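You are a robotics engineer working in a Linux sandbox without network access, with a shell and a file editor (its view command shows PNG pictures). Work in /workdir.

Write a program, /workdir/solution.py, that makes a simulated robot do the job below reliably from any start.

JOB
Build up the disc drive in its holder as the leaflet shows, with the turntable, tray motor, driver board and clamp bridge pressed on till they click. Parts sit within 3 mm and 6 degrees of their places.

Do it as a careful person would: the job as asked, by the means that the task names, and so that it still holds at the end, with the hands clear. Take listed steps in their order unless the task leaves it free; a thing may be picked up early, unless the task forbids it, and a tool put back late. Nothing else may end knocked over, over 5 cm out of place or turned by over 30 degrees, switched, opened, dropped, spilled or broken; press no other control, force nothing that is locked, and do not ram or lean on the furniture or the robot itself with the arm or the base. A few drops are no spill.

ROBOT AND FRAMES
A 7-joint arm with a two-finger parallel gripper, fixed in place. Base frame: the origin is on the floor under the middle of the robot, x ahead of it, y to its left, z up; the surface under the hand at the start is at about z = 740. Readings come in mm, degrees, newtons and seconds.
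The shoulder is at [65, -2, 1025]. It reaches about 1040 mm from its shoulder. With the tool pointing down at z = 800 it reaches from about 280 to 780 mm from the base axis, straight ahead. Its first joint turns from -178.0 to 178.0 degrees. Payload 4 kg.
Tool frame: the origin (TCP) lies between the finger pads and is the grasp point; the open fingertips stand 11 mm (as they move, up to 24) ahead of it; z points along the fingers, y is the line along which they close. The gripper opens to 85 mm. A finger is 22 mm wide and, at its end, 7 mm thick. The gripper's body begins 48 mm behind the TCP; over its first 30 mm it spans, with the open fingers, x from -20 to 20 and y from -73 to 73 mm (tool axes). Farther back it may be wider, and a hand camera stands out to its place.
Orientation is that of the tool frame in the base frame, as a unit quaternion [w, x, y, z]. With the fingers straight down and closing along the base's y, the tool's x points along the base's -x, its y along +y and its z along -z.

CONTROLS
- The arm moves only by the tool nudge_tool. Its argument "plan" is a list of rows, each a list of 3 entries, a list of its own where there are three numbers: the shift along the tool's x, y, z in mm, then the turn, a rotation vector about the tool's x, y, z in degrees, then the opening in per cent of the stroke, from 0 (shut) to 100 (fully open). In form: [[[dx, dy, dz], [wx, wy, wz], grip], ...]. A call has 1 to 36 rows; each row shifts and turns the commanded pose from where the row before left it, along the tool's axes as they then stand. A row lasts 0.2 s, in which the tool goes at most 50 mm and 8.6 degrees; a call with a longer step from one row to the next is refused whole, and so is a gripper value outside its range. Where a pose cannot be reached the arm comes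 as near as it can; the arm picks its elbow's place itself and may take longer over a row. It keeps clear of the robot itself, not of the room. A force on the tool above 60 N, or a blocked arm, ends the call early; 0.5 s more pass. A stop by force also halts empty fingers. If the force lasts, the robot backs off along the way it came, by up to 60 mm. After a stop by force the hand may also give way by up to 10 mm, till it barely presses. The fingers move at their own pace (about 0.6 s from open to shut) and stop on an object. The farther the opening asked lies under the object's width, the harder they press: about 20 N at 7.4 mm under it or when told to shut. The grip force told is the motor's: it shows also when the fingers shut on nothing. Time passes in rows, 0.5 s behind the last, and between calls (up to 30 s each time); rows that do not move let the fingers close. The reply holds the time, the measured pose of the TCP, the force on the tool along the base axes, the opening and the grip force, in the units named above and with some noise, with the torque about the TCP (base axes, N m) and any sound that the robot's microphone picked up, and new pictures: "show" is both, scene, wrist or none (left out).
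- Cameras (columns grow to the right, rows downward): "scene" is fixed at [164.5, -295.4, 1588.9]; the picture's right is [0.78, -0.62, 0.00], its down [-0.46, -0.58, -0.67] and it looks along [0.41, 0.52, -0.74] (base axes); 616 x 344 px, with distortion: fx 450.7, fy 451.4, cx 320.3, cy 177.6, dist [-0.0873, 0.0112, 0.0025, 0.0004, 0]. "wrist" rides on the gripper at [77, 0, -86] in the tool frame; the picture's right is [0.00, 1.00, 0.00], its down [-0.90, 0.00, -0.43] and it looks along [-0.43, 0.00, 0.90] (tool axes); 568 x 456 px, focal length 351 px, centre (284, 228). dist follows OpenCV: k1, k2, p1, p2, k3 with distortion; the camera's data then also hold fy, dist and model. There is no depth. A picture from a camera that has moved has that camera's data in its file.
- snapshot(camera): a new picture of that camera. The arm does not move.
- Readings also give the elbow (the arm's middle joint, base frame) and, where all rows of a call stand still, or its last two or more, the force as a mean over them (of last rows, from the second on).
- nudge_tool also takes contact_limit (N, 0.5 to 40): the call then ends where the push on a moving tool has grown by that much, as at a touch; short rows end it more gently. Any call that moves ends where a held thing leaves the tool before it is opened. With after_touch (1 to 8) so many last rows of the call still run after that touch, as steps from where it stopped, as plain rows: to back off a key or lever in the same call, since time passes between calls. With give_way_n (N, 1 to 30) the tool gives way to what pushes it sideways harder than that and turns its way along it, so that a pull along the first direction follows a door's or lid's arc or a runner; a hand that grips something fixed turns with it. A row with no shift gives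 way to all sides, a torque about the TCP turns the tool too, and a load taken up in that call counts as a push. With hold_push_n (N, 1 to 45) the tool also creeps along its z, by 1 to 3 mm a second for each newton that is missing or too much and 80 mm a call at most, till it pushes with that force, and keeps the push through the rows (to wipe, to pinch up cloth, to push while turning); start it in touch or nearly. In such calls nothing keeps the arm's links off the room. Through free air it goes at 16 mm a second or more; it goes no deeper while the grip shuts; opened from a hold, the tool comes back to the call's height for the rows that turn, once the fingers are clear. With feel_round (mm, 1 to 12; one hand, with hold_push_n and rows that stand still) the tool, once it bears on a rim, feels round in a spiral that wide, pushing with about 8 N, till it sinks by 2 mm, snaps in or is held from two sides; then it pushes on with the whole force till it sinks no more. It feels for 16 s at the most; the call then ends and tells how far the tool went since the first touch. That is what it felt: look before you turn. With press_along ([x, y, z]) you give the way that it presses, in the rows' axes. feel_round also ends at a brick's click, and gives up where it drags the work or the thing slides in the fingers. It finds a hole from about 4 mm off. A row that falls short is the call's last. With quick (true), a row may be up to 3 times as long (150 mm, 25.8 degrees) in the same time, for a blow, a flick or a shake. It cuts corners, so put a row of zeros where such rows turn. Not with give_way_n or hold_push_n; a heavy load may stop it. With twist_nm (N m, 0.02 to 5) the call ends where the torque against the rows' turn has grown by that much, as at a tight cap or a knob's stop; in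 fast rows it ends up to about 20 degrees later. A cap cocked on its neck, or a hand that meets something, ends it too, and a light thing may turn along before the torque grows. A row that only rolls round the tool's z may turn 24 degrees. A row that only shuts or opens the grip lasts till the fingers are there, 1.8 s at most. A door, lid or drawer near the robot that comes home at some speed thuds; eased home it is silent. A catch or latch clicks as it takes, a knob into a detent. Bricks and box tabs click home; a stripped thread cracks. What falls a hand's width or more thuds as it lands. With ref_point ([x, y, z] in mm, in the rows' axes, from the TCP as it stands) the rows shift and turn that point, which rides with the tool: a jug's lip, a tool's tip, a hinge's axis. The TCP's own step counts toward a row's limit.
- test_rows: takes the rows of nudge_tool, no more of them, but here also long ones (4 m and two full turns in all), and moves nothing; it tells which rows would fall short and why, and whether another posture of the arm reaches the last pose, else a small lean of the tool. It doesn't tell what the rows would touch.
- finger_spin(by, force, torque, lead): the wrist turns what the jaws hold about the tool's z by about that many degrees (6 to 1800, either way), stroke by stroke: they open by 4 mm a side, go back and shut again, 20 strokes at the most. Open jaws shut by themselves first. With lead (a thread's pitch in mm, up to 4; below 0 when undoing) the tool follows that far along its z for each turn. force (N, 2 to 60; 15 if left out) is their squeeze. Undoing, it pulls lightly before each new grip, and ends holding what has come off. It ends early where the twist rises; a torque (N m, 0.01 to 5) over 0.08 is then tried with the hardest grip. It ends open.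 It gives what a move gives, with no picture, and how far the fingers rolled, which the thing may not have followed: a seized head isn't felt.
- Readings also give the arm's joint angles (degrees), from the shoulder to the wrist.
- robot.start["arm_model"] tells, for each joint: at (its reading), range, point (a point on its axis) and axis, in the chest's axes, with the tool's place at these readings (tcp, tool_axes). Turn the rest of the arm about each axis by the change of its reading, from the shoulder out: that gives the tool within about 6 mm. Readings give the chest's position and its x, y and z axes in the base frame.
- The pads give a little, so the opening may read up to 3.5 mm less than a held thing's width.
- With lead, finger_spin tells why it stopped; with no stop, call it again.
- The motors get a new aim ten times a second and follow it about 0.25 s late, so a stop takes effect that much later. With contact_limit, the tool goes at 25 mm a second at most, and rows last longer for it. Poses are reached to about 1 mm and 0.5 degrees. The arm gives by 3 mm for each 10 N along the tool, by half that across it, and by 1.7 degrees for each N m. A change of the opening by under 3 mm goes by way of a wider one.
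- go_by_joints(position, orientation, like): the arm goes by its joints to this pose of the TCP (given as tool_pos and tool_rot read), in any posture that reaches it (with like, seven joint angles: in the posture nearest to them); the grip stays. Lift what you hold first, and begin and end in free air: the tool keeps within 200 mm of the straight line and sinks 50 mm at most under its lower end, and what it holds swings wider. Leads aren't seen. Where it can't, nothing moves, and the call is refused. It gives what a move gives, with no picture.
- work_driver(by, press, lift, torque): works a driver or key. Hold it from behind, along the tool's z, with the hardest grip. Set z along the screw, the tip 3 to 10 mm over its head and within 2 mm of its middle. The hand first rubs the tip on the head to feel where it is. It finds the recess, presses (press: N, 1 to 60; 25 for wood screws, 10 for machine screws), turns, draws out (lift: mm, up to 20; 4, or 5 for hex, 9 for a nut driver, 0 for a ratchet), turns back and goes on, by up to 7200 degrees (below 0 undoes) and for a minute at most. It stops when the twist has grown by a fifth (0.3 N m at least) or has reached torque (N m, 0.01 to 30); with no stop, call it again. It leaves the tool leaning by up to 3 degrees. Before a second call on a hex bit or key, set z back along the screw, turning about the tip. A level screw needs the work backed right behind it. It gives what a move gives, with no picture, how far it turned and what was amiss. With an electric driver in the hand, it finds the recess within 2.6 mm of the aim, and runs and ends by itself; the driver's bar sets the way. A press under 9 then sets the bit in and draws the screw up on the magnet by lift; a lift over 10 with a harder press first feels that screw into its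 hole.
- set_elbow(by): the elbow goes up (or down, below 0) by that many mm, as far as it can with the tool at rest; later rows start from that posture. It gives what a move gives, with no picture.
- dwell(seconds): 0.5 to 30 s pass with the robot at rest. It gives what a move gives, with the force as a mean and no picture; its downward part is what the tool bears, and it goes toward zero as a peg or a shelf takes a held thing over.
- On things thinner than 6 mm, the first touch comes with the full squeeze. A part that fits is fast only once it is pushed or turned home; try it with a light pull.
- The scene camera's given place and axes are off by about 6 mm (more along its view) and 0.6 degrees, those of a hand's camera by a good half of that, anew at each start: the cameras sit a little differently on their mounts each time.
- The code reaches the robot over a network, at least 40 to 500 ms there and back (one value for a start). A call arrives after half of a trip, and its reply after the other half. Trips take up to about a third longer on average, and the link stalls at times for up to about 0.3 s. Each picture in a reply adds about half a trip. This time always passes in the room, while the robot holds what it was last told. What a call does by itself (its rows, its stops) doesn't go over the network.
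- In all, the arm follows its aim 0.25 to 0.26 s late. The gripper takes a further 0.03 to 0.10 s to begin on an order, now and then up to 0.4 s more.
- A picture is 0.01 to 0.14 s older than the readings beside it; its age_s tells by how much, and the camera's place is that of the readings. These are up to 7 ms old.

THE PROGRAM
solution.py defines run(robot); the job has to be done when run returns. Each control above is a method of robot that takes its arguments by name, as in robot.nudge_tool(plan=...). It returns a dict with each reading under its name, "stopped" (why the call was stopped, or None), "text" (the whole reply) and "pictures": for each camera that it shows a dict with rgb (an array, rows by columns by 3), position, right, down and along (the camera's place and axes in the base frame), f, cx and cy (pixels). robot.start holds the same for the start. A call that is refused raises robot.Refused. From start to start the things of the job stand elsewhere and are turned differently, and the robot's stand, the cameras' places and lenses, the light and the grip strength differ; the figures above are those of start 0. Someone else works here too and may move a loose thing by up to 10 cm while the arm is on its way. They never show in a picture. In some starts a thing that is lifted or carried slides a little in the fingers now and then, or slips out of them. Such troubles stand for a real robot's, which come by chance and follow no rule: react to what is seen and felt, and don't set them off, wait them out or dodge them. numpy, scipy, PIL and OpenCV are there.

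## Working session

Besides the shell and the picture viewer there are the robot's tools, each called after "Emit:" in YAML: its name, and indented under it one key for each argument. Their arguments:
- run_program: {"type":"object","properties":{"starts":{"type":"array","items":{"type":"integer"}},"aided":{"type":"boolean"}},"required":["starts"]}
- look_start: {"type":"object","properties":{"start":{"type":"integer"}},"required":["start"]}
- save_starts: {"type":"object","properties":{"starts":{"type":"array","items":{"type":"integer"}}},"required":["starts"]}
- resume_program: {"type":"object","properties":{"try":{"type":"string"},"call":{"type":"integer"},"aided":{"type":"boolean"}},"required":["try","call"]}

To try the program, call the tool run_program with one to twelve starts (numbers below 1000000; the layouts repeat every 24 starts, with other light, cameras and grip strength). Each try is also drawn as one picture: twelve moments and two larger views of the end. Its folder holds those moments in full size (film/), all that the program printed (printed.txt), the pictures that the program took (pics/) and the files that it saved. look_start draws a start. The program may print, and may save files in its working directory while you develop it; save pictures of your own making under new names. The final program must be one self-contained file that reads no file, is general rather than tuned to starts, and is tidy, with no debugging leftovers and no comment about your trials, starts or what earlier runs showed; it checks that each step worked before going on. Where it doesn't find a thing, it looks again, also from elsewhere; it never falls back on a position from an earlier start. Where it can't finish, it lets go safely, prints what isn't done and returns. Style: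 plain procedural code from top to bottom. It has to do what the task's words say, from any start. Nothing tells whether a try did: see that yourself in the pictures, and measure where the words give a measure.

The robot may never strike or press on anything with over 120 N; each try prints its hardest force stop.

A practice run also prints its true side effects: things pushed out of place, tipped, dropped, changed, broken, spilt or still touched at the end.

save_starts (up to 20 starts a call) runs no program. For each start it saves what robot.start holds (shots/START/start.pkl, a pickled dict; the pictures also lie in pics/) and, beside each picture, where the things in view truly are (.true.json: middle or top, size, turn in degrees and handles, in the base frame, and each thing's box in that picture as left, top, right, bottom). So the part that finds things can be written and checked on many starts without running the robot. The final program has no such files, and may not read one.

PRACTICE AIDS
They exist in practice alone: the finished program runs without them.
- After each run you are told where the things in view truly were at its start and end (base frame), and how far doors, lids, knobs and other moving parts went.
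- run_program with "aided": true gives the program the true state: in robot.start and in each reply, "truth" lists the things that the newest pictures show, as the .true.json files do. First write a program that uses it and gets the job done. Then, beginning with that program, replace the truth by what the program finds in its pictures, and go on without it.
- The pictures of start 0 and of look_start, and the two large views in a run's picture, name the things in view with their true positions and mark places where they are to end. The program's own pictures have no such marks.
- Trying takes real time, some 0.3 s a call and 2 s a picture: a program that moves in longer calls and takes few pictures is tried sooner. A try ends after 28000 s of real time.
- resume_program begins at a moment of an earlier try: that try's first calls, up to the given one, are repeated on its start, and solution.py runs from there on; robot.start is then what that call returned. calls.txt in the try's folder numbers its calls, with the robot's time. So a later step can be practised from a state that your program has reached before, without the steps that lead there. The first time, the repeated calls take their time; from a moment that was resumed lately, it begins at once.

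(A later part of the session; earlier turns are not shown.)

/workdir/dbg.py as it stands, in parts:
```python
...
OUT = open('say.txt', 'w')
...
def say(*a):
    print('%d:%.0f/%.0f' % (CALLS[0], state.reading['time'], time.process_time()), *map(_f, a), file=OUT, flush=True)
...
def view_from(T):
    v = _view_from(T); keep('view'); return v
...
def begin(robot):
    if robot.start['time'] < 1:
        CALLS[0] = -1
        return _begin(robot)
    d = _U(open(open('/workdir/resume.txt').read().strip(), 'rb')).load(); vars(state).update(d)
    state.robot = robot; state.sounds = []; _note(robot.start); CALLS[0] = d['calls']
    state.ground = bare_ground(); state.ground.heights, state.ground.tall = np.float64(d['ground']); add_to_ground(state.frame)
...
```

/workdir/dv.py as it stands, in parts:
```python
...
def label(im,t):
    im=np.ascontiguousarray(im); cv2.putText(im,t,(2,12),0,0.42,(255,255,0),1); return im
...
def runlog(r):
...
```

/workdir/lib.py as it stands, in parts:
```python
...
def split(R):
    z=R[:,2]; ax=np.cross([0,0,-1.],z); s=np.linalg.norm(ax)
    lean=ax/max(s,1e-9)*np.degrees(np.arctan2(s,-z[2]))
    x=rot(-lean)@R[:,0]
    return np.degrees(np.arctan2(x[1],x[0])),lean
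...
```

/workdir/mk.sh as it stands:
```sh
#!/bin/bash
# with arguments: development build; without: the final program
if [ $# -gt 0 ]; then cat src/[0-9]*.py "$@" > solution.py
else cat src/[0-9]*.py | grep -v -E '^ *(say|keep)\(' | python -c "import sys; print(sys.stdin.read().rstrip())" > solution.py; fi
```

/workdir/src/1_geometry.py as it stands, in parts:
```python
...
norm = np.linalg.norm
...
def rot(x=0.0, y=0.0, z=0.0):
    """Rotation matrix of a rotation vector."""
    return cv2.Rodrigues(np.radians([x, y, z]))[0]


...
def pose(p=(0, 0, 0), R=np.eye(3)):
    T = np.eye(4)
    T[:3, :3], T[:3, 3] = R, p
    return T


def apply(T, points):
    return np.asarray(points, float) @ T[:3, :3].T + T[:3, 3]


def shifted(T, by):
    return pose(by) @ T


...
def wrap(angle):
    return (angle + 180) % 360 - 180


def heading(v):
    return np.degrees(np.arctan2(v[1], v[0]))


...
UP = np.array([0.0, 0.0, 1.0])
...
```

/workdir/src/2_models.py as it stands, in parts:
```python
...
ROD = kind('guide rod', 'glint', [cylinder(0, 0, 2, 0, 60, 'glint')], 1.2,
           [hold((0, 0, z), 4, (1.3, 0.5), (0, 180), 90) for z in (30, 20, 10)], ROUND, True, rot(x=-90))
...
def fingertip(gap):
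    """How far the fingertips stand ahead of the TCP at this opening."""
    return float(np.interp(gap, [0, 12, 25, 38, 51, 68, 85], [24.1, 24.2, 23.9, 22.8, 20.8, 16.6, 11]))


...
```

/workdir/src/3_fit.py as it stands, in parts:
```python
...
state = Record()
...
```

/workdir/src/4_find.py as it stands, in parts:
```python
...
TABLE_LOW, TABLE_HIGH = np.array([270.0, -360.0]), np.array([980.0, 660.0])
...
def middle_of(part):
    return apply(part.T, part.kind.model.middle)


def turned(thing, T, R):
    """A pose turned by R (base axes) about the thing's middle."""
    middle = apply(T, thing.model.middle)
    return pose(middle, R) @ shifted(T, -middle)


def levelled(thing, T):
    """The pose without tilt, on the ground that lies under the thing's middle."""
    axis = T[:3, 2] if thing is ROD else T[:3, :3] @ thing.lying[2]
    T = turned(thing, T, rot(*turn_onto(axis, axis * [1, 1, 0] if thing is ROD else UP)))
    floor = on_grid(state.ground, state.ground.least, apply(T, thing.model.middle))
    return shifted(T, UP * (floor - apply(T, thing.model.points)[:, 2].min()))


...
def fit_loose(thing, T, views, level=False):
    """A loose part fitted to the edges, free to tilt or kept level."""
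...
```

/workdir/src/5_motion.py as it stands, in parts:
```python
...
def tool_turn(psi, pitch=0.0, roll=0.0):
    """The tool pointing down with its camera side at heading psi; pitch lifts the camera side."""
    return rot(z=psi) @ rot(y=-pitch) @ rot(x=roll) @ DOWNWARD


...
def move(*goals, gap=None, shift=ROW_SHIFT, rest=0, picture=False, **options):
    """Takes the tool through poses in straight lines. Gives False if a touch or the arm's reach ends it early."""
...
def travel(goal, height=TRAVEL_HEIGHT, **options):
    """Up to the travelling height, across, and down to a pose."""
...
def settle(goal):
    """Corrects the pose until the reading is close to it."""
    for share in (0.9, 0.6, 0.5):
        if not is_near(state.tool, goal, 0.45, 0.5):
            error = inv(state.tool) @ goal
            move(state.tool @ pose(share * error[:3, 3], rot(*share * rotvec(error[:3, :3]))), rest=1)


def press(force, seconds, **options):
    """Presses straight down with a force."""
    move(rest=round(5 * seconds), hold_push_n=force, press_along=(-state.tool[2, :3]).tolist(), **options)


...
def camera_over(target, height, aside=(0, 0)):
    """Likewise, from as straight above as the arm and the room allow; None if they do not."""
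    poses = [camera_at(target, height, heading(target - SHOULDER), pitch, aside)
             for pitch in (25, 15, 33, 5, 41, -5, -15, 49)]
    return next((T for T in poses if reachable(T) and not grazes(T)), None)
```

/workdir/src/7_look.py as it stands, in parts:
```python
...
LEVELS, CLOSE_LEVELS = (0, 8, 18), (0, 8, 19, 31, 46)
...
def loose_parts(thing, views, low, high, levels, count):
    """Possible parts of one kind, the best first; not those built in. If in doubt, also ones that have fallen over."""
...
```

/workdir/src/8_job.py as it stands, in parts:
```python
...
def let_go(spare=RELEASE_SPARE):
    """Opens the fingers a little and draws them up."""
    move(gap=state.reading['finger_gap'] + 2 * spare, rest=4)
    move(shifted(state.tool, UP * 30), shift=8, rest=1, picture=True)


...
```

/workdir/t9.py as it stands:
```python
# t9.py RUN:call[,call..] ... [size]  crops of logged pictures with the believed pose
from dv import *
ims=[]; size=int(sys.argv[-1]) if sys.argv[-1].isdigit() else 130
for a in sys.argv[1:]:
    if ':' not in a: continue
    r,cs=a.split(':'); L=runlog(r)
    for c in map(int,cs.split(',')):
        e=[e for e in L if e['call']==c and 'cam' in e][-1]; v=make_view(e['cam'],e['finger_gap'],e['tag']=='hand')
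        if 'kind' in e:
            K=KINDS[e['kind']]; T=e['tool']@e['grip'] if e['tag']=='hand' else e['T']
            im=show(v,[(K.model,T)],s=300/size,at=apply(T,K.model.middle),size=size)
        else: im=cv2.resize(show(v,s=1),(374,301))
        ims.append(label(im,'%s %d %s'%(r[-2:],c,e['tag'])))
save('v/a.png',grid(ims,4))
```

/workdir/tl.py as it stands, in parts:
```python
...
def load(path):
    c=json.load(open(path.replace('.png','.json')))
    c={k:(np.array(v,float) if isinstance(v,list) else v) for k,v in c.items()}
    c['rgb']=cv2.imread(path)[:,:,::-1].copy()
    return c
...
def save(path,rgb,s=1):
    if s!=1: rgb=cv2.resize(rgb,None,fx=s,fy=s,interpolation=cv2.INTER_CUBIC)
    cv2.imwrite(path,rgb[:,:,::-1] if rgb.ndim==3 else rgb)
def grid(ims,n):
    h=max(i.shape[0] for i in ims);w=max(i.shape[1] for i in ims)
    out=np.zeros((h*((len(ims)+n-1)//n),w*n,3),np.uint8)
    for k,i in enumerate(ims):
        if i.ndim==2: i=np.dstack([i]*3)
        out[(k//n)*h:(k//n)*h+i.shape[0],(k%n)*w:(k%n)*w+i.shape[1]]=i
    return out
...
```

```bash
cd /workdir; export OMP_NUM_THREADS=1 OPENBLAS_NUM_THREADS=1; awk -F: '$1>=617 && $1<=700' runs/022_start2/say.txt | cut -c1-170; awk -F: '$1>=365 && $1<=390' runs/022_start11/say.txt | cut -c1-170; python t9.py 022_start2:617,618,624,687,688,694 022_start11:365,366 150
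```

```text
617:1738/425 truth [-0.3  -0.15  0.65] tilt 74 seen 99.51
617:1738/425 guide rod 0.46 [ 540.7  -174.15  747.65] tilt 9.51 cost 1.14 True 4 6 0 (59.06 [ 8.15 -4.89  0.  ]) (0.02 [-0.    0.04  0.  ])
618:1754/426 before grip 0.63
623:1762/426 down False [ 0.61  0.4  -0.56]
624:1764/426 shut 0.00 [-1.2, -1.5, 5.9]
624:1764/426 MISHAP the guide rod is not between the fingers
631:1782/437 truth [-0.87 -0.43  1.58] tilt 90 seen 100.99
631:1782/437 guide rod 0.46 [ 541.13 -174.43  748.58] tilt 10.99 cost 0.37 True 4 6 0 (-121.23 [ 9.4 -5.7  0. ]) (0.02 [-0.    0.04  0.  ])
632:1798/437 before grip 0.29
637:1806/437 down False [ 0.23  0.55 -0.8 ]
638:1808/437 shut 0.20 [-0.7, 0.0, 3.8]
638:1808/437 MISHAP the guide rod is not between the fingers
645:1825/449 truth [-1.3 -0.5  1.4] tilt 149 seen 100.00
645:1825/449 guide rod 0.44 [ 544.7 -176.5  748.4] tilt 10.00 cost 2.94 True 4 6 0 (-122.00 [-12.72   7.95   0.  ]) (0.02 [  0.01 -24.96   0.  ])
646:1842/449 before grip 0.45
651:1849/450 down False [ 0.58 -0.22 -2.46]
652:1851/450 shut 4.10 [0.2, 0.2, 0.3]
652:1851/450 in hand 4.10 0.41 [ 0.   -0.11  0.  ]
655:1860/450 NOTE dropped IN
655:1860/450 MISHAP test drop
663:1883/463 NOTE change
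687:1956/489 truth [-0.65  0.34 -0.1 ] tilt 0 seen 90.00
687:1956/490 guide rod 0.51 [563.35 -77.66 749.9 ] tilt 0.00 cost 0.07 True 4 6 0 (10.06 [-0.  0.  0.]) (0.02 [-0.    0.04  0.  ])
688:1973/490 before grip 0.57
693:1980/490 down False [ 0.25 -0.24 -0.64]
694:1982/490 shut 0.00 [-0.4, 0.1, 5.2]
694:1982/490 MISHAP the guide rod is not between the fingers
365:903/245 truth [-1.3   0.01  0.55] tilt 0 seen 94.51
365:903/245 guide rod 0.45 [534.7   -2.99 750.55] tilt 4.51 cost 0.08 True 4 6 0 (-1.53 [-0.12 -4.5   0.  ]) (-0.03 [ 0.    0.02 -0.  ])
366:916/245 before grip 0.52
369:920/245 down True [-0.   -0.75 -0.62]
371:924/245 shut 3.40 [-0.3, 0.8, 4.9]
371:924/245 in hand 3.40 0.51 [ 0.   -0.07  0.  ]
372:925/245    >> stopped in row 3: the held thing left the tool; the commanded pose is now the measured one
372:925/245 MISHAP the guide rod is not between the fingers
378:936/255 truth [-0.65  0.45 -0.1 ] tilt 67 seen 90.00
378:936/255 guide rod 0.48 [535.35  -5.55 749.9 ] tilt 0.00 cost 3.42 True 4 6 0 (-2.49 [-0.35 -7.99  0.  ]) (-0.03 [-0.   -7.98  0.  ])
379:948/256 before grip 0.57
383:952/256 down False [-1.1   0.81 -1.72]
384:954/256 shut 4.00 [0.8, 0.4, -0.2]
384:954/256 in hand 4.00 0.59 [ 0.   -0.19  0.  ]
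386:960/256 in hand 4.00 0.64 [-0.    0.12  0.  ]Traceback (most recent call last):
  File "/workdir/t9.py", line 8, in <module>
    e=[e for e in L if e['call']==c and 'cam' in e][-1]; v=make_view(e['cam'],e['finger_gap'],e['tag']=='hand')
      ~~~~~~~~~~~~~~~~~~~~~~~~~~~~~~~~~~~~~~~~~~~~~^^^^
IndexError: list index out of range
```

```bash
cd /workdir; python - <<'E'
import glob,re
num=lambda s:[float(x) for x in re.findall(r'-?\d+\.?\d*',s)]
for f in sorted(glob.glob('runs/01[5-9]*/say.txt')+glob.glob('runs/02*/say.txt')):
    L=[re.sub(r' +',' ',l.rstrip()) for l in open(f)]
    for i,l in enumerate(L):
        r=l.split(' ',1)[1]
        if r.startswith('guide rod') and 'cost' in r:
            m=re.match(r'(\D+) ([\d.]+) (\[.*?\]) tilt ([\d.]+) cost ([\d.]+) (\w+) (\S+) (\d) (\S+) (.*)',r)
            if not m: continue
            q=num(m[10]); o='%s %s z%.1f t%.0f lean %.0f sp%s'%(f[5:-8],l.split(':')[0],num(m[3])[2],float(m[4]),(q[1]**2+q[2]**2)**.5,m[8])
            for k in L[i+1:i+9]:
                k=k.split(' ',1)[1]
                if k.startswith('down'): o+=' '+k[:6]+str(num(k))
                if k.startswith('shut'): o+=' shut '+str(num(k))
                if 'MISHAP' in k and 'test' not in k: o+=' FAIL'; break
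                if 'cost' in k: break
            print(o)
E
```

```text
018_start0 119 z741.9 t0 lean 0 sp6 down [[-0.67, -0.43, -0.34] shut [4.1, -1.2, 0.2, 0.0]
018_start0 140 z749.9 t0 lean 0 sp6 down [[0.23, 0.05, -0.53] shut [4.1, 0.8, 1.6, 1.9]
018_start12 140 z743.6 t2 lean 12 sp6 down [[-0.04, 0.29, -0.1] shut [0.1, -0.5, 0.3, 2.4] FAIL
018_start12 153 z741.9 t0 lean 35 sp6 down [[-1.09, 0.02, -0.53] shut [0.3, -0.8, 0.2, 0.7] FAIL
018_start12 166 z741.9 t0 lean 35 sp6 down [[0.22, -1.3, -0.43] shut [0.1, 0.2, -0.5, 1.8] FAIL
018_start12 177 z741.9 t0 lean 13 sp3 down [[0.77, 1.55, 0.36] shut [0.0, 0.1, 0.8, 3.3] FAIL
018_start12 190 z741.9 t0 lean 13 sp3 down [[-0.34, 0.23, 0.16] shut [0.0, -0.9, 0.2, 2.5] FAIL
018_start12 201 z741.9 t0 lean 35 sp3 down [[-0.99, -0.0, -0.43] shut [0.0, -0.4, -0.5, 3.6] FAIL
018_start12 214 z741.9 t0 lean 45 sp6 down [[1.21, -1.1, 0.17] shut [0.1, -2.8, -0.4, 3.8] FAIL
018_start12 227 z741.9 t0 lean 36 sp3 down [[1.19, 0.66, 2.64] FAIL
018_start12 239 z741.9 t0 lean 25 sp3 FAIL
018_start17 137 z741.9 t0 lean 0 sp6 down [[0.16, -0.76, -0.34] shut [4.2, 0.0, 0.5, 0.6]
018_start17 182 z741.9 t0 lean 0 sp6 down [[-0.6, -1.45, -0.34] shut [3.9, 0.2, -0.7, -0.2]
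020_start24 144 z741.9 t0 lean 0 sp6 down T[-0.95, 0.23, -0.64] shut [4.2, -0.1, 0.2, 2.4]
020_start24 166 z749.9 t0 lean 0 sp6 down F[0.07, 0.46, -0.64] shut [4.0, -0.4, 1.7, 2.2]
020_start25 135 z741.9 t0 lean 8 sp6 down F[-0.07, 0.25, -0.73] shut [4.3, 0.1, 0.4, -0.1]
020_start25 155 z749.9 t0 lean 0 sp6 down T[0.28, -0.93, -0.44] shut [0.2, -0.4, 0.8, 6.6] FAIL
020_start25 165 z749.9 t0 lean 25 sp6 down T[-0.68, -0.2, -0.27] shut [4.2, -1.3, 1.7, 2.5]
020_start29 139 z741.9 t0 lean 25 sp3 down T[-0.11, 0.57, -0.07] shut [4.2, -1.0, 0.5, 3.0]
020_start29 160 z741.9 t0 lean 0 sp6 down T[-0.67, -0.66, -0.34] shut [3.9, 1.2, -0.4, 2.5]
020_start36 135 z741.9 t0 lean 35 sp6 down T[0.37, -0.96, -0.33] shut [4.0, 1.0, 0.5, 2.4]
020_start36 152 z741.9 t0 lean 0 sp6 down T[-0.67, -0.53, -0.54] shut [4.1, 1.3, 0.3, 3.0] FAIL
020_start36 169 z741.9 t0 lean 0 sp6 down T[0.95, 0.52, -0.64] shut [4.1, -0.8, 0.4, 4.3]
020_start36 190 z741.9 t0 lean 0 sp6 down F[0.61, 0.29, -0.64] shut [3.4, 0.6, 0.5, 2.0]
020_start41 230 z741.9 t0 lean 0 sp6 down T[0.35, 0.01, -0.44] shut [4.1, -0.2, 0.7, 2.6]
020_start41 280 z741.9 t0 lean 8 sp6 down T[0.48, -0.65, -0.62] shut [4.1, -1.1, 0.1, 4.7]
021_start10 255 z741.9 t0 lean 0 sp6 down F[0.54, -0.17, -0.34] shut [4.2, -0.6, 0.2, 3.4]
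021_start10 297 z750.0 t0 lean 0 sp6 down F[1.16, 1.25, -0.49] shut [3.6, -1.1, 0.7, 2.5]
021_start19 363 z741.9 t0 lean 0 sp6 down T[-0.65, 0.52, -0.58] shut [3.9, -0.5, 0.2, 4.8]
021_start19 383 z749.9 t0 lean 0 sp6 down T[-0.19, 0.33, -0.54] shut [3.8, -1.6, -0.9, 3.7]
021_start19 405 z741.9 t0 lean 0 sp6 down T[-0.34, -0.63, -0.54] shut [4.1, -0.2, -0.6, 4.4]
021_start19 424 z746.6 t9 lean 1 sp6 down F[0.83, -0.09, -1.7] shut [3.9, 0.1, -0.3, 0.2]
022_start11 311 z741.9 t0 lean 0 sp6 down T[-0.59, -0.07, -0.44] shut [4.1, -1.0, 1.5, 6.1]
022_start11 365 z750.5 t5 lean 5 sp6 down T[-0.0, -0.75, -0.62] shut [3.4, -0.3, 0.8, 4.9] FAIL
022_start11 378 z749.9 t0 lean 8 sp6 down F[-1.1, 0.81, -1.72] shut [4.0, 0.8, 0.4, -0.2]
022_start2 617 z747.6 t10 lean 10 sp6 down F[0.61, 0.4, -0.56] shut [0.0, -1.2, -1.5, 5.9] FAIL
022_start2 631 z748.6 t11 lean 11 sp6 down F[0.23, 0.55, -0.8] shut [0.2, -0.7, 0.0, 3.8] FAIL
022_start2 645 z748.4 t10 lean 15 sp6 down F[0.58, -0.22, -2.46] shut [4.1, 0.2, 0.2, 0.3]
022_start2 687 z749.9 t0 lean 0 sp6 down F[0.25, -0.24, -0.64] shut [0.0, -0.4, 0.1, 5.2] FAIL
```

```bash
cd /workdir; cat > x3.py <<'E'


# experiment: ways to grip a rod on the board
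def run(robot):
    try:
        begin(robot); state.mishaps = 0; state.failed_grips = []
        rods = [t for t in robot.start['truth'] + state.reading['truth'] if t['name'] == 'guide rod' and t['centre'][2] > 748]
        hint = np.array(rods[0]['centre'], float) if rods else None
        if hint is None:
            hint = max((middle_of(p) for p in loose_parts(ROD, state.survey, TABLE_LOW, TABLE_HIGH, LEVELS, 4)[:2]), key=lambda p: p[2])
        home = None
        for k in range(28):
            how = ['now', 'hard', 'light', 'pitch', 'narrow', 'push', 'half'][k % 7]
            v = view_from(camera_over(hint, 200, (0, 0)))
            t = min((t for t in state.reading['truth'] if t['name'] == 'guide rod'), key=lambda t: norm(hint - t['centre']))
            c = np.array(t['centre'], float); yaw = t.get('turn', t.get('turned', t.get('yaw')))
            if k == 0: say(t)
            P = levelled(ROD, pose(c, rot(z=yaw + 90) @ ROD.lying) @ pose(-ROD.model.middle))
            P = max((fit_loose(ROD, turned(ROD, P, rot(z=a)), [v], True) for a in (0, 90)), key=lambda p: p.score).T
            hint = apply(P, ROD.model.middle); psi = heading(P[:3, 2]); psi = psi if abs(wrap(psi - heading(hint))) < 90 else psi + 180
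            home = hint if home is None else home
            pitch = 10 * (how == 'pitch'); R = tool_turn(psi, pitch)
            T = pose(hint - R @ [-4 * (pitch > 0), 0, fingertip(4) - 1.3 + 1.2 * (pitch > 0)], R)
            travel(shifted(T, UP * 16), gap=9 if how == 'narrow' else 16, rest=2); settle(shifted(T, UP * 16))
            touched = not move(shifted(T, -UP * 4), shift=4, contact_limit=3)
            press({'hard': 10, 'light': 1}.get(how, 4), 1.6)
            z0, f0 = state.tool[2, 3] - T[2, 3], state.reading['force'][2]
            off = (hint - apply(state.tool, UP * 23)) @ state.tool[:3, 1]
            if how == 'push': move(gap=0, rest=5, hold_push_n=4)
            elif how == 'half': move(gap=7, rest=2); move(gap=0, rest=4)
            else: move(gap=0, rest=4)
            g1, f1, z1 = state.reading['finger_gap'], state.reading['force'][2], state.tool[2, 3] - T[2, 3]
            move(shifted(state.tool, UP * 12), shift=6); g2 = state.reading['finger_gap']
            say('TRY', how, hint, 'off', off, 'touch', touched, 'z', z0, z1, 'F', f0, f1, 'gap', g1, g2)
            if g2 > 2:
                move(shifted(state.tool, np.r_[(home - hint)[:2], -16]), shift=4, contact_limit=2)
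            let_go(5)
    except Exception:
        traceback.print_exc(file=OUT)
    OUT.flush()
E
sh mk.sh dbg.py x3.py; python - <<'E'
import json,glob
print(json.load(open(glob.glob('/workdir/shots/*/pics/*wrist.true.json')[0])).__repr__()[:600])
E
```

```text
{'time_s': 0.0, 'things': [{'name': 'orange damper', 'centre': [426.0, 177.0, 745.0], 'size': [15.0, 14.0, 11.0], 'yaw': -114.0, 'tilt': 0, 'foot_top_z': [740.0, 751.0], 'box': [66, 257, 85, 274]}, {'name': 'orange damper', 'centre': [451.0, -105.0, 745.0], 'size': [15.0, 14.0, 11.0], 'yaw': 96.0, 'tilt': 0, 'foot_top_z': [740.0, 751.0]}, {'name': 'blue damper', 'centre': [789.0, -30.0, 745.0], 'size': [15.0, 14.0, 11.0], 'yaw': 104.0, 'tilt': 0, 'foot_top_z': [740.0, 751.0]}, {'name': 'blue damper', 'centre': [644.0, 52.0, 753.0], 'size': [15.0, 14.0, 11.0], 'yaw': -61.0, 'tilt': 0, 'foot_top
```

Emit:
run_program:
  starts: [2,11]
  aided: true

```text
start 2: the program ran to its end; ended at 783 s after 365 calls; force stops 0; side effects: none; picture: runs/023_start2/film.png
truly, at the start (base frame, mm): orange damper middle [653.0, -40.0, 753.0], turned -48.0 degrees; orange damper middle [711.0, -192.0, 745.0], turned -39.0 degrees; blue damper middle [421.0, 61.0, 745.0], turned -159.0 degrees; blue damper middle [593.0, 6.0, 753.0], turned -164.0 degrees; motor deck middle [481.0, 402.0, 761.0], turned 118.0 degrees; guide rod middle [541.0, -174.0, 747.0], turned -12.0 degrees; guide rod middle [564.0, -78.0, 750.0], turned 99.0 degrees; laser sled middle [741.0, 157.0, 748.0], turned 108.0 degrees; large gear middle [434.0, 133.0, 746.0], turned 4.0 degrees; double gear middle [418.0, -101.0, 749.0], turned 97.0 degrees; disc clamper middle [438.0, -22.0, 749.0], turned -59.0 degrees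; turntable middle [528.0, 52.0, 746.0], turned -95.0 degrees; tray motor middle [627.0, 25.0, 757.0], turned -176.0 degrees; driver board middle [708.0, -116.0, 762.0], turned -88.0 degrees; clamp bridge middle [609.0, 397.0, 762.0], turned -64.0 degrees; red plug middle [475.0, -256.0, 746.0], turned 90.0 degrees
truly, at the end (base frame, mm): orange damper middle [653.0, -40.0, 753.0], turned -48.0 degrees; orange damper middle [711.0, -192.0, 745.0], turned -39.0 degrees; blue damper middle [421.0, 61.0, 745.0], turned -159.0 degrees; blue damper middle [593.0, 6.0, 753.0], turned -164.0 degrees; motor deck middle [481.0, 402.0, 761.0], turned 118.0 degrees; guide rod middle [541.0, -174.0, 747.0], turned -1.0 degrees; guide rod middle [563.0, -78.0, 750.0], turned 95.0 degrees; large gear middle [434.0, 133.0, 746.0], turned 4.0 degrees; double gear middle [418.0, -101.0, 749.0], turned 97.0 degrees; disc clamper middle [438.0, -22.0, 749.0], turned -59.0 degrees; turntable middle [528.0, 52.0, 746.0], turned -95.0 degrees; tray motor middle [627.0, 25.0, 757.0], turned -176.0 degrees; driver board middle [708.0, -117.0, 762.0], turned -88.0 degrees; clamp bridge middle [609.0, 397.0, 762.0], turned -64.0 degrees; parts board middle [622.0, -62.0, 751.0], turned -88.0 degrees; orange plug middle [598.0, -240.0, 746.0], turned 90.0 degrees

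start 11: the program ran to its end; ended at 682 s after 368 calls; force stops 0; side effects: none; picture: runs/023_start11/film.png
truly, at the start (base frame, mm): orange damper middle [787.0, -141.0, 745.0], turned 35.0 degrees; orange damper middle [791.0, 181.0, 745.0], turned -98.0 degrees; blue damper middle [492.0, 201.0, 745.0], turned 31.0 degrees; blue damper middle [534.0, 99.0, 749.0], turned 60.0 degrees; motor deck middle [540.0, 416.0, 767.0], turned 47.0 degrees; guide rod middle [536.0, -3.0, 750.0], turned -91.0 degrees; guide rod middle [600.0, -153.0, 742.0], turned 46.0 degrees; laser sled middle [616.0, -55.0, 755.0], turned -172.0 degrees; large gear middle [843.0, 36.0, 746.0], turned -130.0 degrees; double gear middle [713.0, -17.0, 757.0], turned 97.0 degrees; disc clamper middle [693.0, -123.0, 749.0], turned -15.0 degrees; turntable middle [637.0, 99.0, 751.0], turned -17.0 degrees; tray motor middle [528.0, -84.0, 757.0], turned -28.0 degrees; driver board middle [730.0, -62.0, 762.0], turned -90.0 degrees; clamp bridge middle [639.0, 378.0, 762.0], turned -123.0 degrees; red plug middle [525.0, -206.0, 746.0], turned 90.0 degrees
truly, at the end (base frame, mm): orange damper middle [787.0, -141.0, 745.0], turned 35.0 degrees; blue damper middle [492.0, 201.0, 745.0], turned 31.0 degrees; blue damper middle [535.0, 97.0, 749.0], turned 66.0 degrees; motor deck middle [540.0, 416.0, 767.0], turned 47.0 degrees; guide rod middle [535.0, -2.0, 750.0], turned -177.0 degrees; guide rod middle [600.0, -153.0, 742.0], turned 46.0 degrees; laser sled middle [616.0, -55.0, 755.0], turned -172.0 degrees; large gear middle [843.0, 36.0, 746.0], turned -130.0 degrees; double gear middle [713.0, -17.0, 757.0], turned 97.0 degrees; disc clamper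 middle [693.0, -123.0, 749.0], turned -15.0 degrees; tray motor middle [528.0, -84.0, 757.0], turned -28.0 degrees; driver board middle [730.0, -62.0, 762.0], turned -90.0 degrees; clamp bridge middle [639.0, 378.0, 762.0], turned -123.0 degrees; parts board middle [645.0, -5.0, 751.0], turned -90.0 degrees; white plug middle [566.0, -192.0, 746.0], turned 90.0 degrees; red plug middle [525.0, -206.0, 746.0], turned 90.0 degrees
```

```bash
cd /workdir; for d in runs/023*; do grep -v ">>" $d/say.txt | cut -d' ' -f2- | cut -c1-150 | tail -30; done
```

```text
frame [619.8  200.25 748.  ] -90.02 2 spot [390. 200. 740.]
{'name': 'guide rod', 'centre': [536.0, -3.0, 750.0], 'size': [4.0, 60.0, 4.0], 'yaw': -91.0, 'tilt': 0, 'foot_top_z': [748.0, 752.0]}
TRY now [535.76  -2.5  749.9 ] off -1.01 touch True z -0.54 -0.64 F 3.80 3.20 gap 3.90 3.90
TRY hard [534.5   -4.24 749.9 ] off 1.02 touch True z -0.74 -0.54 F 10.80 9.30 gap 4.00 4.00
TRY light [534.25  -2.75 749.9 ] off 0.58 touch True z -0.44 -0.64 F 0.50 0.30 gap 4.20 4.20
TRY pitch [535.51  -2.73 749.9 ] off -0.88 touch True z -0.67 -0.67 F 5.10 5.00 gap 4.00 4.00
TRY narrow [537.03  -2.25 749.9 ] off -0.06 touch True z -0.64 -0.94 F 4.40 2.30 gap 4.00 4.00
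TRY push [535.74  -4.24 749.9 ] off 0.18 touch True z -0.74 -0.84 F 3.70 5.00 gap 4.00 4.00
TRY half [536.24  -3.26 749.9 ] off -1.62 touch True z -0.74 -0.64 F 3.70 4.50 gap 3.80 3.80
TRY now [535.24  -4.26 749.9 ] off 0.92 touch True z -0.64 -0.64 F 3.90 3.60 gap 4.00 4.00
TRY hard [533.75  -1.93 749.9 ] off -0.05 touch True z -0.64 -0.84 F 9.60 8.50 gap 4.20 4.20
TRY light [534.26  -1.71 749.9 ] off 0.54 touch True z -0.64 -0.44 F -0.20 0.30 gap 3.90 3.90
TRY pitch [534.25   0.06 749.9 ] off 0.07 touch True z -0.77 -0.87 F 4.60 4.20 gap 4.00 4.00
TRY narrow [536.23  -2.49 749.9 ] off -0.32 touch True z -0.54 -0.74 F 1.80 1.60 gap 3.90 3.90
TRY push [534.75  -3.02 749.9 ] off -0.39 touch True z -0.44 -0.64 F 4.30 4.60 gap 4.10 4.10
TRY half [535.75  -3.25 749.9 ] off 0.86 touch True z -0.64 -0.74 F 4.00 3.70 gap 4.10 4.10
TRY now [534.25  -3.01 749.9 ] off 0.56 touch True z -0.64 -0.54 F 4.30 4.40 gap 4.20 4.20
TRY hard [534.75  -2.   749.9 ] off -0.12 touch True z -0.74 -0.64 F 9.90 8.90 gap 3.60 3.60
TRY light [524.25  -2.19 749.9 ] off 0.10 touch True z -0.54 -0.54 F 0.40 -0.20 gap 3.90 3.90
TRY pitch [541.29  -1.62 749.9 ] off 0.33 touch True z -0.67 -0.77 F 4.50 6.30 gap 4.10 4.10
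TRY narrow [538.51  -2.28 749.9 ] off -0.91 touch True z -0.54 -0.74 F 5.10 3.50 gap 3.60 3.60
TRY push [537.75  -3.01 749.9 ] off 0.27 touch True z -0.64 -1.04 F 4.70 5.70 gap 3.90 3.90
TRY half [536.22  -0.24 749.9 ] off -2.02 touch True z -0.64 -0.74 F 3.90 4.40 gap 3.90 3.90
TRY now [534.99  -3.75 749.9 ] off 0.05 touch True z -0.64 -0.74 F 5.20 3.30 gap 4.10 4.10
TRY hard [535.46  -3.28 749.9 ] off -1.26 touch True z -0.74 -0.94 F 10.30 8.10 gap 3.90 3.90
TRY light [534.99  -3.8  749.9 ] off -0.34 touch True z -0.34 -0.04 F -0.90 0.20 gap 3.80 3.80
TRY pitch [535.5   -3.03 749.9 ] off 0.07 touch True z -0.47 -0.47 F 4.80 5.20 gap 4.10 4.10
TRY narrow [535.26  -1.29 749.9 ] off -0.30 touch True z -0.74 -0.94 F 4.80 3.70 gap 3.70 3.70
TRY push [535.22  -1.54 749.9 ] off 1.93 touch True z -0.34 -0.64 F 3.20 5.00 gap 4.10 4.10
TRY half [534.72   0.99 749.9 ] off 0.21 touch True z -0.64 -0.84 F 4.30 4.30 gap 3.90 3.90
frame [569.62 150.46 748.  ] -90.01 2 spot [370. 228. 740.]
{'name': 'guide rod', 'centre': [564.0, -78.0, 750.0], 'size': [4.0, 60.0, 4.0], 'yaw': 99.0, 'tilt': 0, 'foot_top_z': [748.0, 752.0]}
TRY now [563.67 -77.55 749.9 ] off -0.09 touch True z -0.63 -0.63 F 5.60 3.00 gap 4.20 4.20
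TRY hard [563.39 -77.34 749.9 ] off -1.00 touch True z -0.53 -0.83 F 11.30 10.40 gap 4.00 4.00
TRY light [563.18 -77.62 749.9 ] off -0.40 touch True z -0.43 -0.63 F 3.10 3.70 gap 4.00 4.00
TRY pitch [563.39 -77.34 749.9 ] off 0.24 touch True z -0.76 -0.66 F 3.00 3.50 gap 4.10 4.10
TRY narrow [563.43 -77.58 749.9 ] off -0.07 touch True z -0.63 -0.83 F 3.30 5.00 gap 4.10 4.10
TRY push [562.14 -76.38 749.9 ] off 1.06 touch True z -0.63 -0.73 F 5.40 3.00 gap 4.00 4.00
TRY half [562.44 -75.57 749.9 ] off -2.28 touch True z -0.63 -0.73 F 4.30 3.00 gap 3.90 3.90
TRY now [562.87 -77.15 749.9 ] off 0.24 touch True z -0.83 -0.63 F 4.40 3.20 gap 4.20 4.20
TRY hard [562.51 -76.21 749.9 ] off 0.16 touch True z -0.53 -0.63 F 9.90 10.10 gap 4.00 4.00
TRY light [561.73 -75.9  749.9 ] off -0.05 touch True z -0.63 -0.63 F 0.80 1.20 gap 4.20 4.20
TRY pitch [563.5  -77.05 749.9 ] off 0.70 touch True z -0.66 -0.76 F 3.80 3.20 gap 3.90 3.90
TRY narrow [563.45 -75.56 749.9 ] off -0.81 touch True z -0.63 -0.73 F 3.70 3.20 gap 4.00 4.00
TRY push [563.18 -77.33 749.9 ] off -0.56 touch True z -0.63 -0.23 F 4.40 4.90 gap 3.60 3.60
TRY half [563.01 -78.1  749.9 ] off -0.65 touch True z -0.53 -0.63 F 3.90 4.50 gap 4.00 4.00
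TRY now [562.7  -77.63 749.9 ] off -0.35 touch True z -0.63 -0.43 F 3.40 3.60 gap 3.70 3.70
TRY hard [563.01 -78.1  749.9 ] off -0.53 touch True z -0.53 -0.73 F 11.10 10.60 gap 4.10 4.10
TRY light [562.48 -78.8  749.9 ] off 0.04 touch True z -0.53 -0.63 F 2.80 1.80 gap 3.80 3.80
TRY pitch [562.53 -77.3  749.9 ] off 1.15 touch True z -0.66 -0.86 F 3.50 2.70 gap 4.00 4.00
TRY narrow [562.37 -74.81 749.9 ] off 0.93 touch True z -0.33 -0.53 F 3.10 3.70 gap 3.70 3.70
TRY push [562.45 -74.56 749.9 ] off -0.30 touch True z -0.43 -0.83 F 5.30 4.20 gap 4.10 4.10
TRY half [563.93 -76.36 749.9 ] off 0.37 touch True z -0.33 -0.63 F 4.20 4.60 gap 4.00 4.00
TRY now [562.98 -75.86 749.9 ] off -0.94 touch True z -0.53 -0.93 F 3.70 4.00 gap 4.00 4.00
TRY hard [562.5  -77.04 749.9 ] off -0.92 touch True z -0.63 -0.83 F 11.40 9.90 gap 4.10 4.10
TRY light [562.23 -78.82 749.9 ] off 0.72 touch True z -0.43 -0.33 F 1.30 0.20 gap 4.00 4.00
TRY pitch [562.77 -77.27 749.9 ] off 0.18 touch True z -0.76 -0.86 F 4.40 4.30 gap 4.30 4.30
TRY narrow [562.79 -77.52 749.9 ] off 0.94 touch True z -0.63 -0.63 F 3.90 3.30 gap 3.90 3.90
TRY push [563.23 -75.82 749.9 ] off 0.24 touch True z -0.43 -0.53 F 4.60 4.20 gap 3.80 3.80
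TRY half [563.17 -76.07 749.9 ] off -1.21 touch True z -0.73 -0.53 F 4.10 4.20 gap 3.70 3.70
```

```bash
cd /workdir; ls runs/022_start2/pics | wc -l; ls runs/022_start2/pics | grep -v json | tail -5; grep -n -E "^ *(688|69[0-6])\b" runs/022_start2/calls.txt | cut -c1-200; ls runs/022_start2
```

```text
1060
840_wrist.png
841_wrist.png
843_wrist.png
845_wrist.png
847_wrist.png
688:688 1972.9 s nudge_tool
690:690 1975.7 s nudge_tool
691:691 1977.1 s nudge_tool
692:692 1978.4 s nudge_tool
693:693 1980.3 s nudge_tool
694:694 1982.2 s nudge_tool
695:695 1983.9 s nudge_tool
696:696 1986.4 s nudge_tool
calls.txt
ck_118.pkl
ck_159.pkl
ck_32.pkl
ck_565.pkl
ck_607.pkl
ck_76.pkl
film
film.png
log.pkl
pics
printed.txt
say.txt
solution.py
```

```bash
cd /workdir; cat > t26.py <<'E'
# t26.py RUN t0 t1 : the run's own wrist pictures between two robot times (centre crops)
import sys,glob,json,cv2,numpy as np
from tl import grid,save
r,t0,t1=sys.argv[1],float(sys.argv[2]),float(sys.argv[3]); ims=[]
for f in sorted(glob.glob(f'runs/{r}/pics/*_wrist.json')):
    j=json.load(open(f)); t=j.get('time_s',j.get('time'))
    if t is None: print(j); break
    if t0<=t<=t1:
        im=cv2.imread(f[:-5]+'.png')[...,::-1]; im=(255*(im/255.)**0.7).astype(np.uint8)
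        im=np.ascontiguousarray(cv2.resize(im[170:370,184:384],None,fx=2,fy=2,interpolation=cv2.INTER_CUBIC) if len(sys.argv)<5 else im); cv2.putText(im,'%.1f'%t,(2,12),0,0.42,(255,255,0),1); ims.append(im)
save('v/a.png',grid(ims,4 if len(sys.argv)<5 else 3))
E
python t26.py 022_start2 1972 1987
```

```text
{'position': [364.5, -126.5, 1148.7], 'right': [0.0, 1.0, 0.0009], 'down': [0.9031, -0.0003, 0.4294], 'along': [0.4294, 0.0008, -0.9031], 'f': 350.9, 'cx': 284.0, 'cy': 228.0, 'age_s': 0.11}Traceback (most recent call last):
  File "/workdir/t26.py", line 11, in <module>
    save('v/a.png',grid(ims,4 if len(sys.argv)<5 else 3))
                   ~~~~^^^^^^^^^^^^^^^^^^^^^^^^^^^^^^^^^
  File "/workdir/tl.py", line 25, in grid
    h=max(i.shape[0] for i in ims);w=max(i.shape[1] for i in ims)
ValueError: max() iterable argument is empty
```

View /workdir/v/a.png

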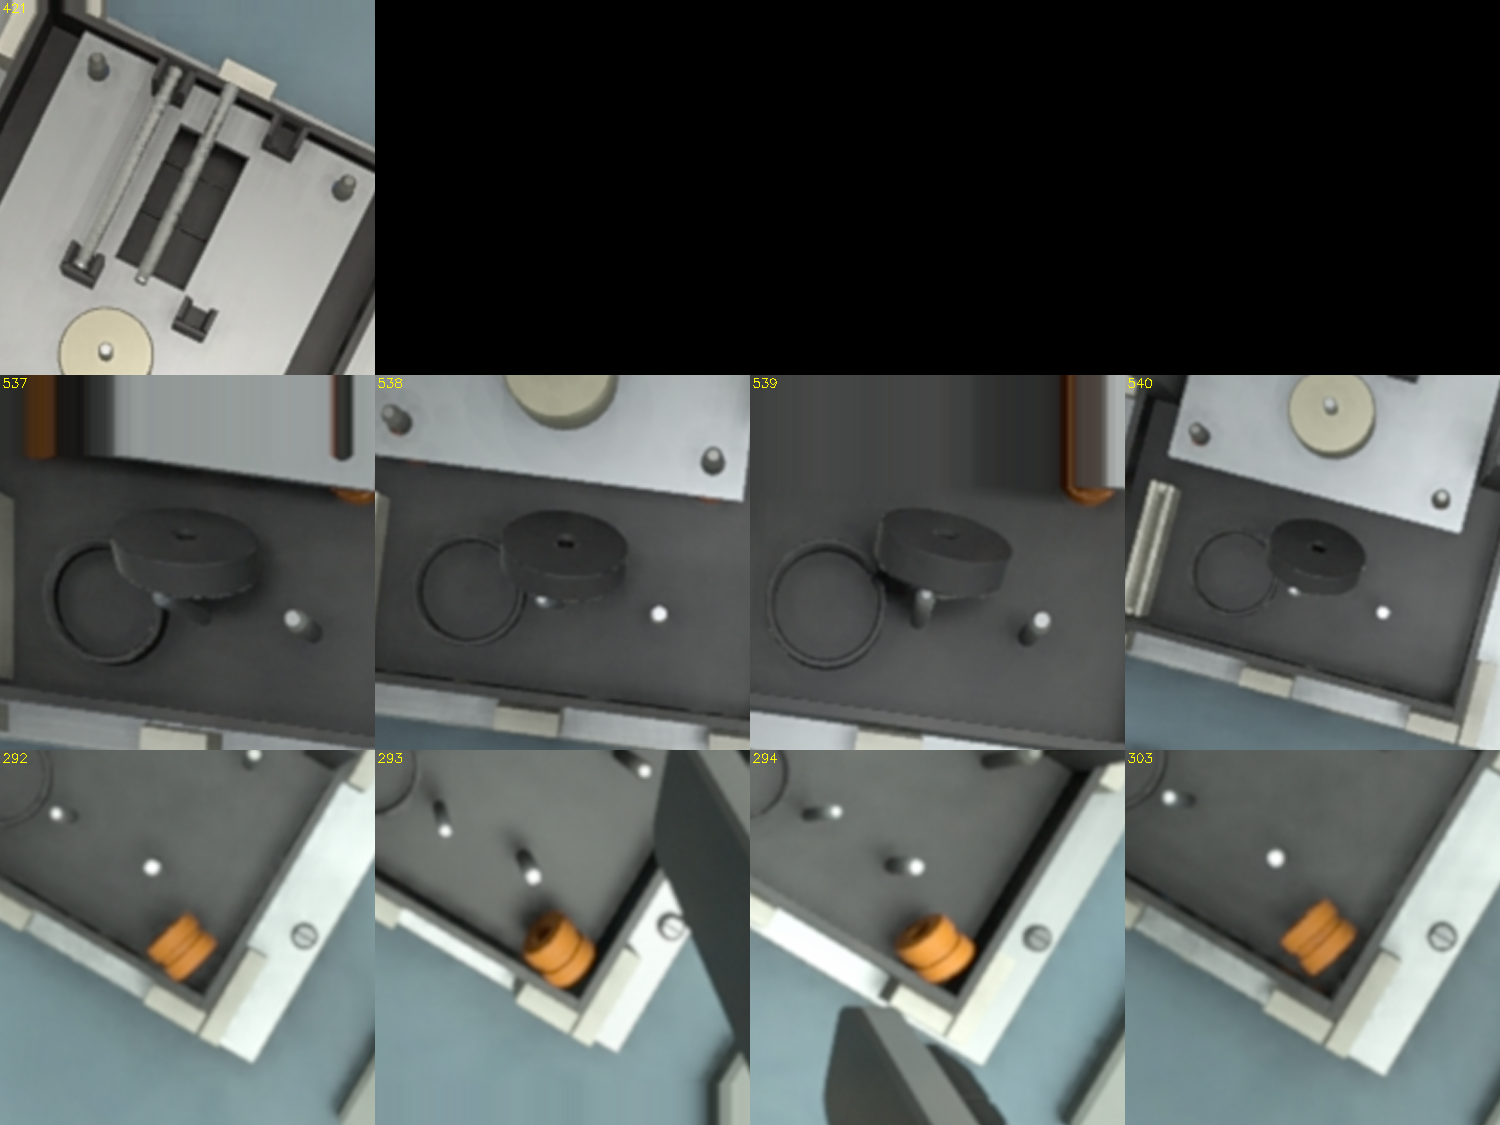

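```bash
cd /workdir; cat > t26.py <<'E'
# t26.py RUN call n [full]: the run's own wrist pictures from a logged call on (centre crops)
from dv import *
r,c,n=sys.argv[1],int(sys.argv[2]),int(sys.argv[3]); ims=[]
e=[e for e in runlog(r) if e['call']==c and 'cam' in e][-1]
fs=sorted(glob.glob(f'runs/{r}/pics/*_wrist.json')); i=int(np.argmin([norm(json.load(open(f))['position']-np.array(e['cam']['position'])) for f in fs]))
for f in fs[i:i+n]:
    im=cv2.imread(f[:-5]+'.png')[...,::-1]; im=(255*(im/255.)**0.7).astype(np.uint8)
    ims.append(label(cv2.resize(im[170:370,184:384],None,fx=2,fy=2,interpolation=cv2.INTER_CUBIC) if len(sys.argv)<5 else im,f.split('/')[-1][:4]))
save('v/a.png',grid(ims,4 if len(sys.argv)<5 else 3))
E
python t26.py 022_start2 688 3; cp v/a.png v/a1.png; python t26.py 022_start2 618 3;  cp v/a.png v/a2.png; cat > cat.py <<'E'
import sys
from PIL import Image
ims=[Image.open('/workdir/v/a%s.png'%i) for i in sys.argv[1:]]
W=max(i.width for i in ims); H=sum(i.height for i in ims); o=Image.new('RGB',(W,H)); y=0
for i in ims: o.paste(i,(0,y)); y+=i.height
o.save('/workdir/v/a.png')
E
python cat.py 1 2
```

```text
(no output)
```

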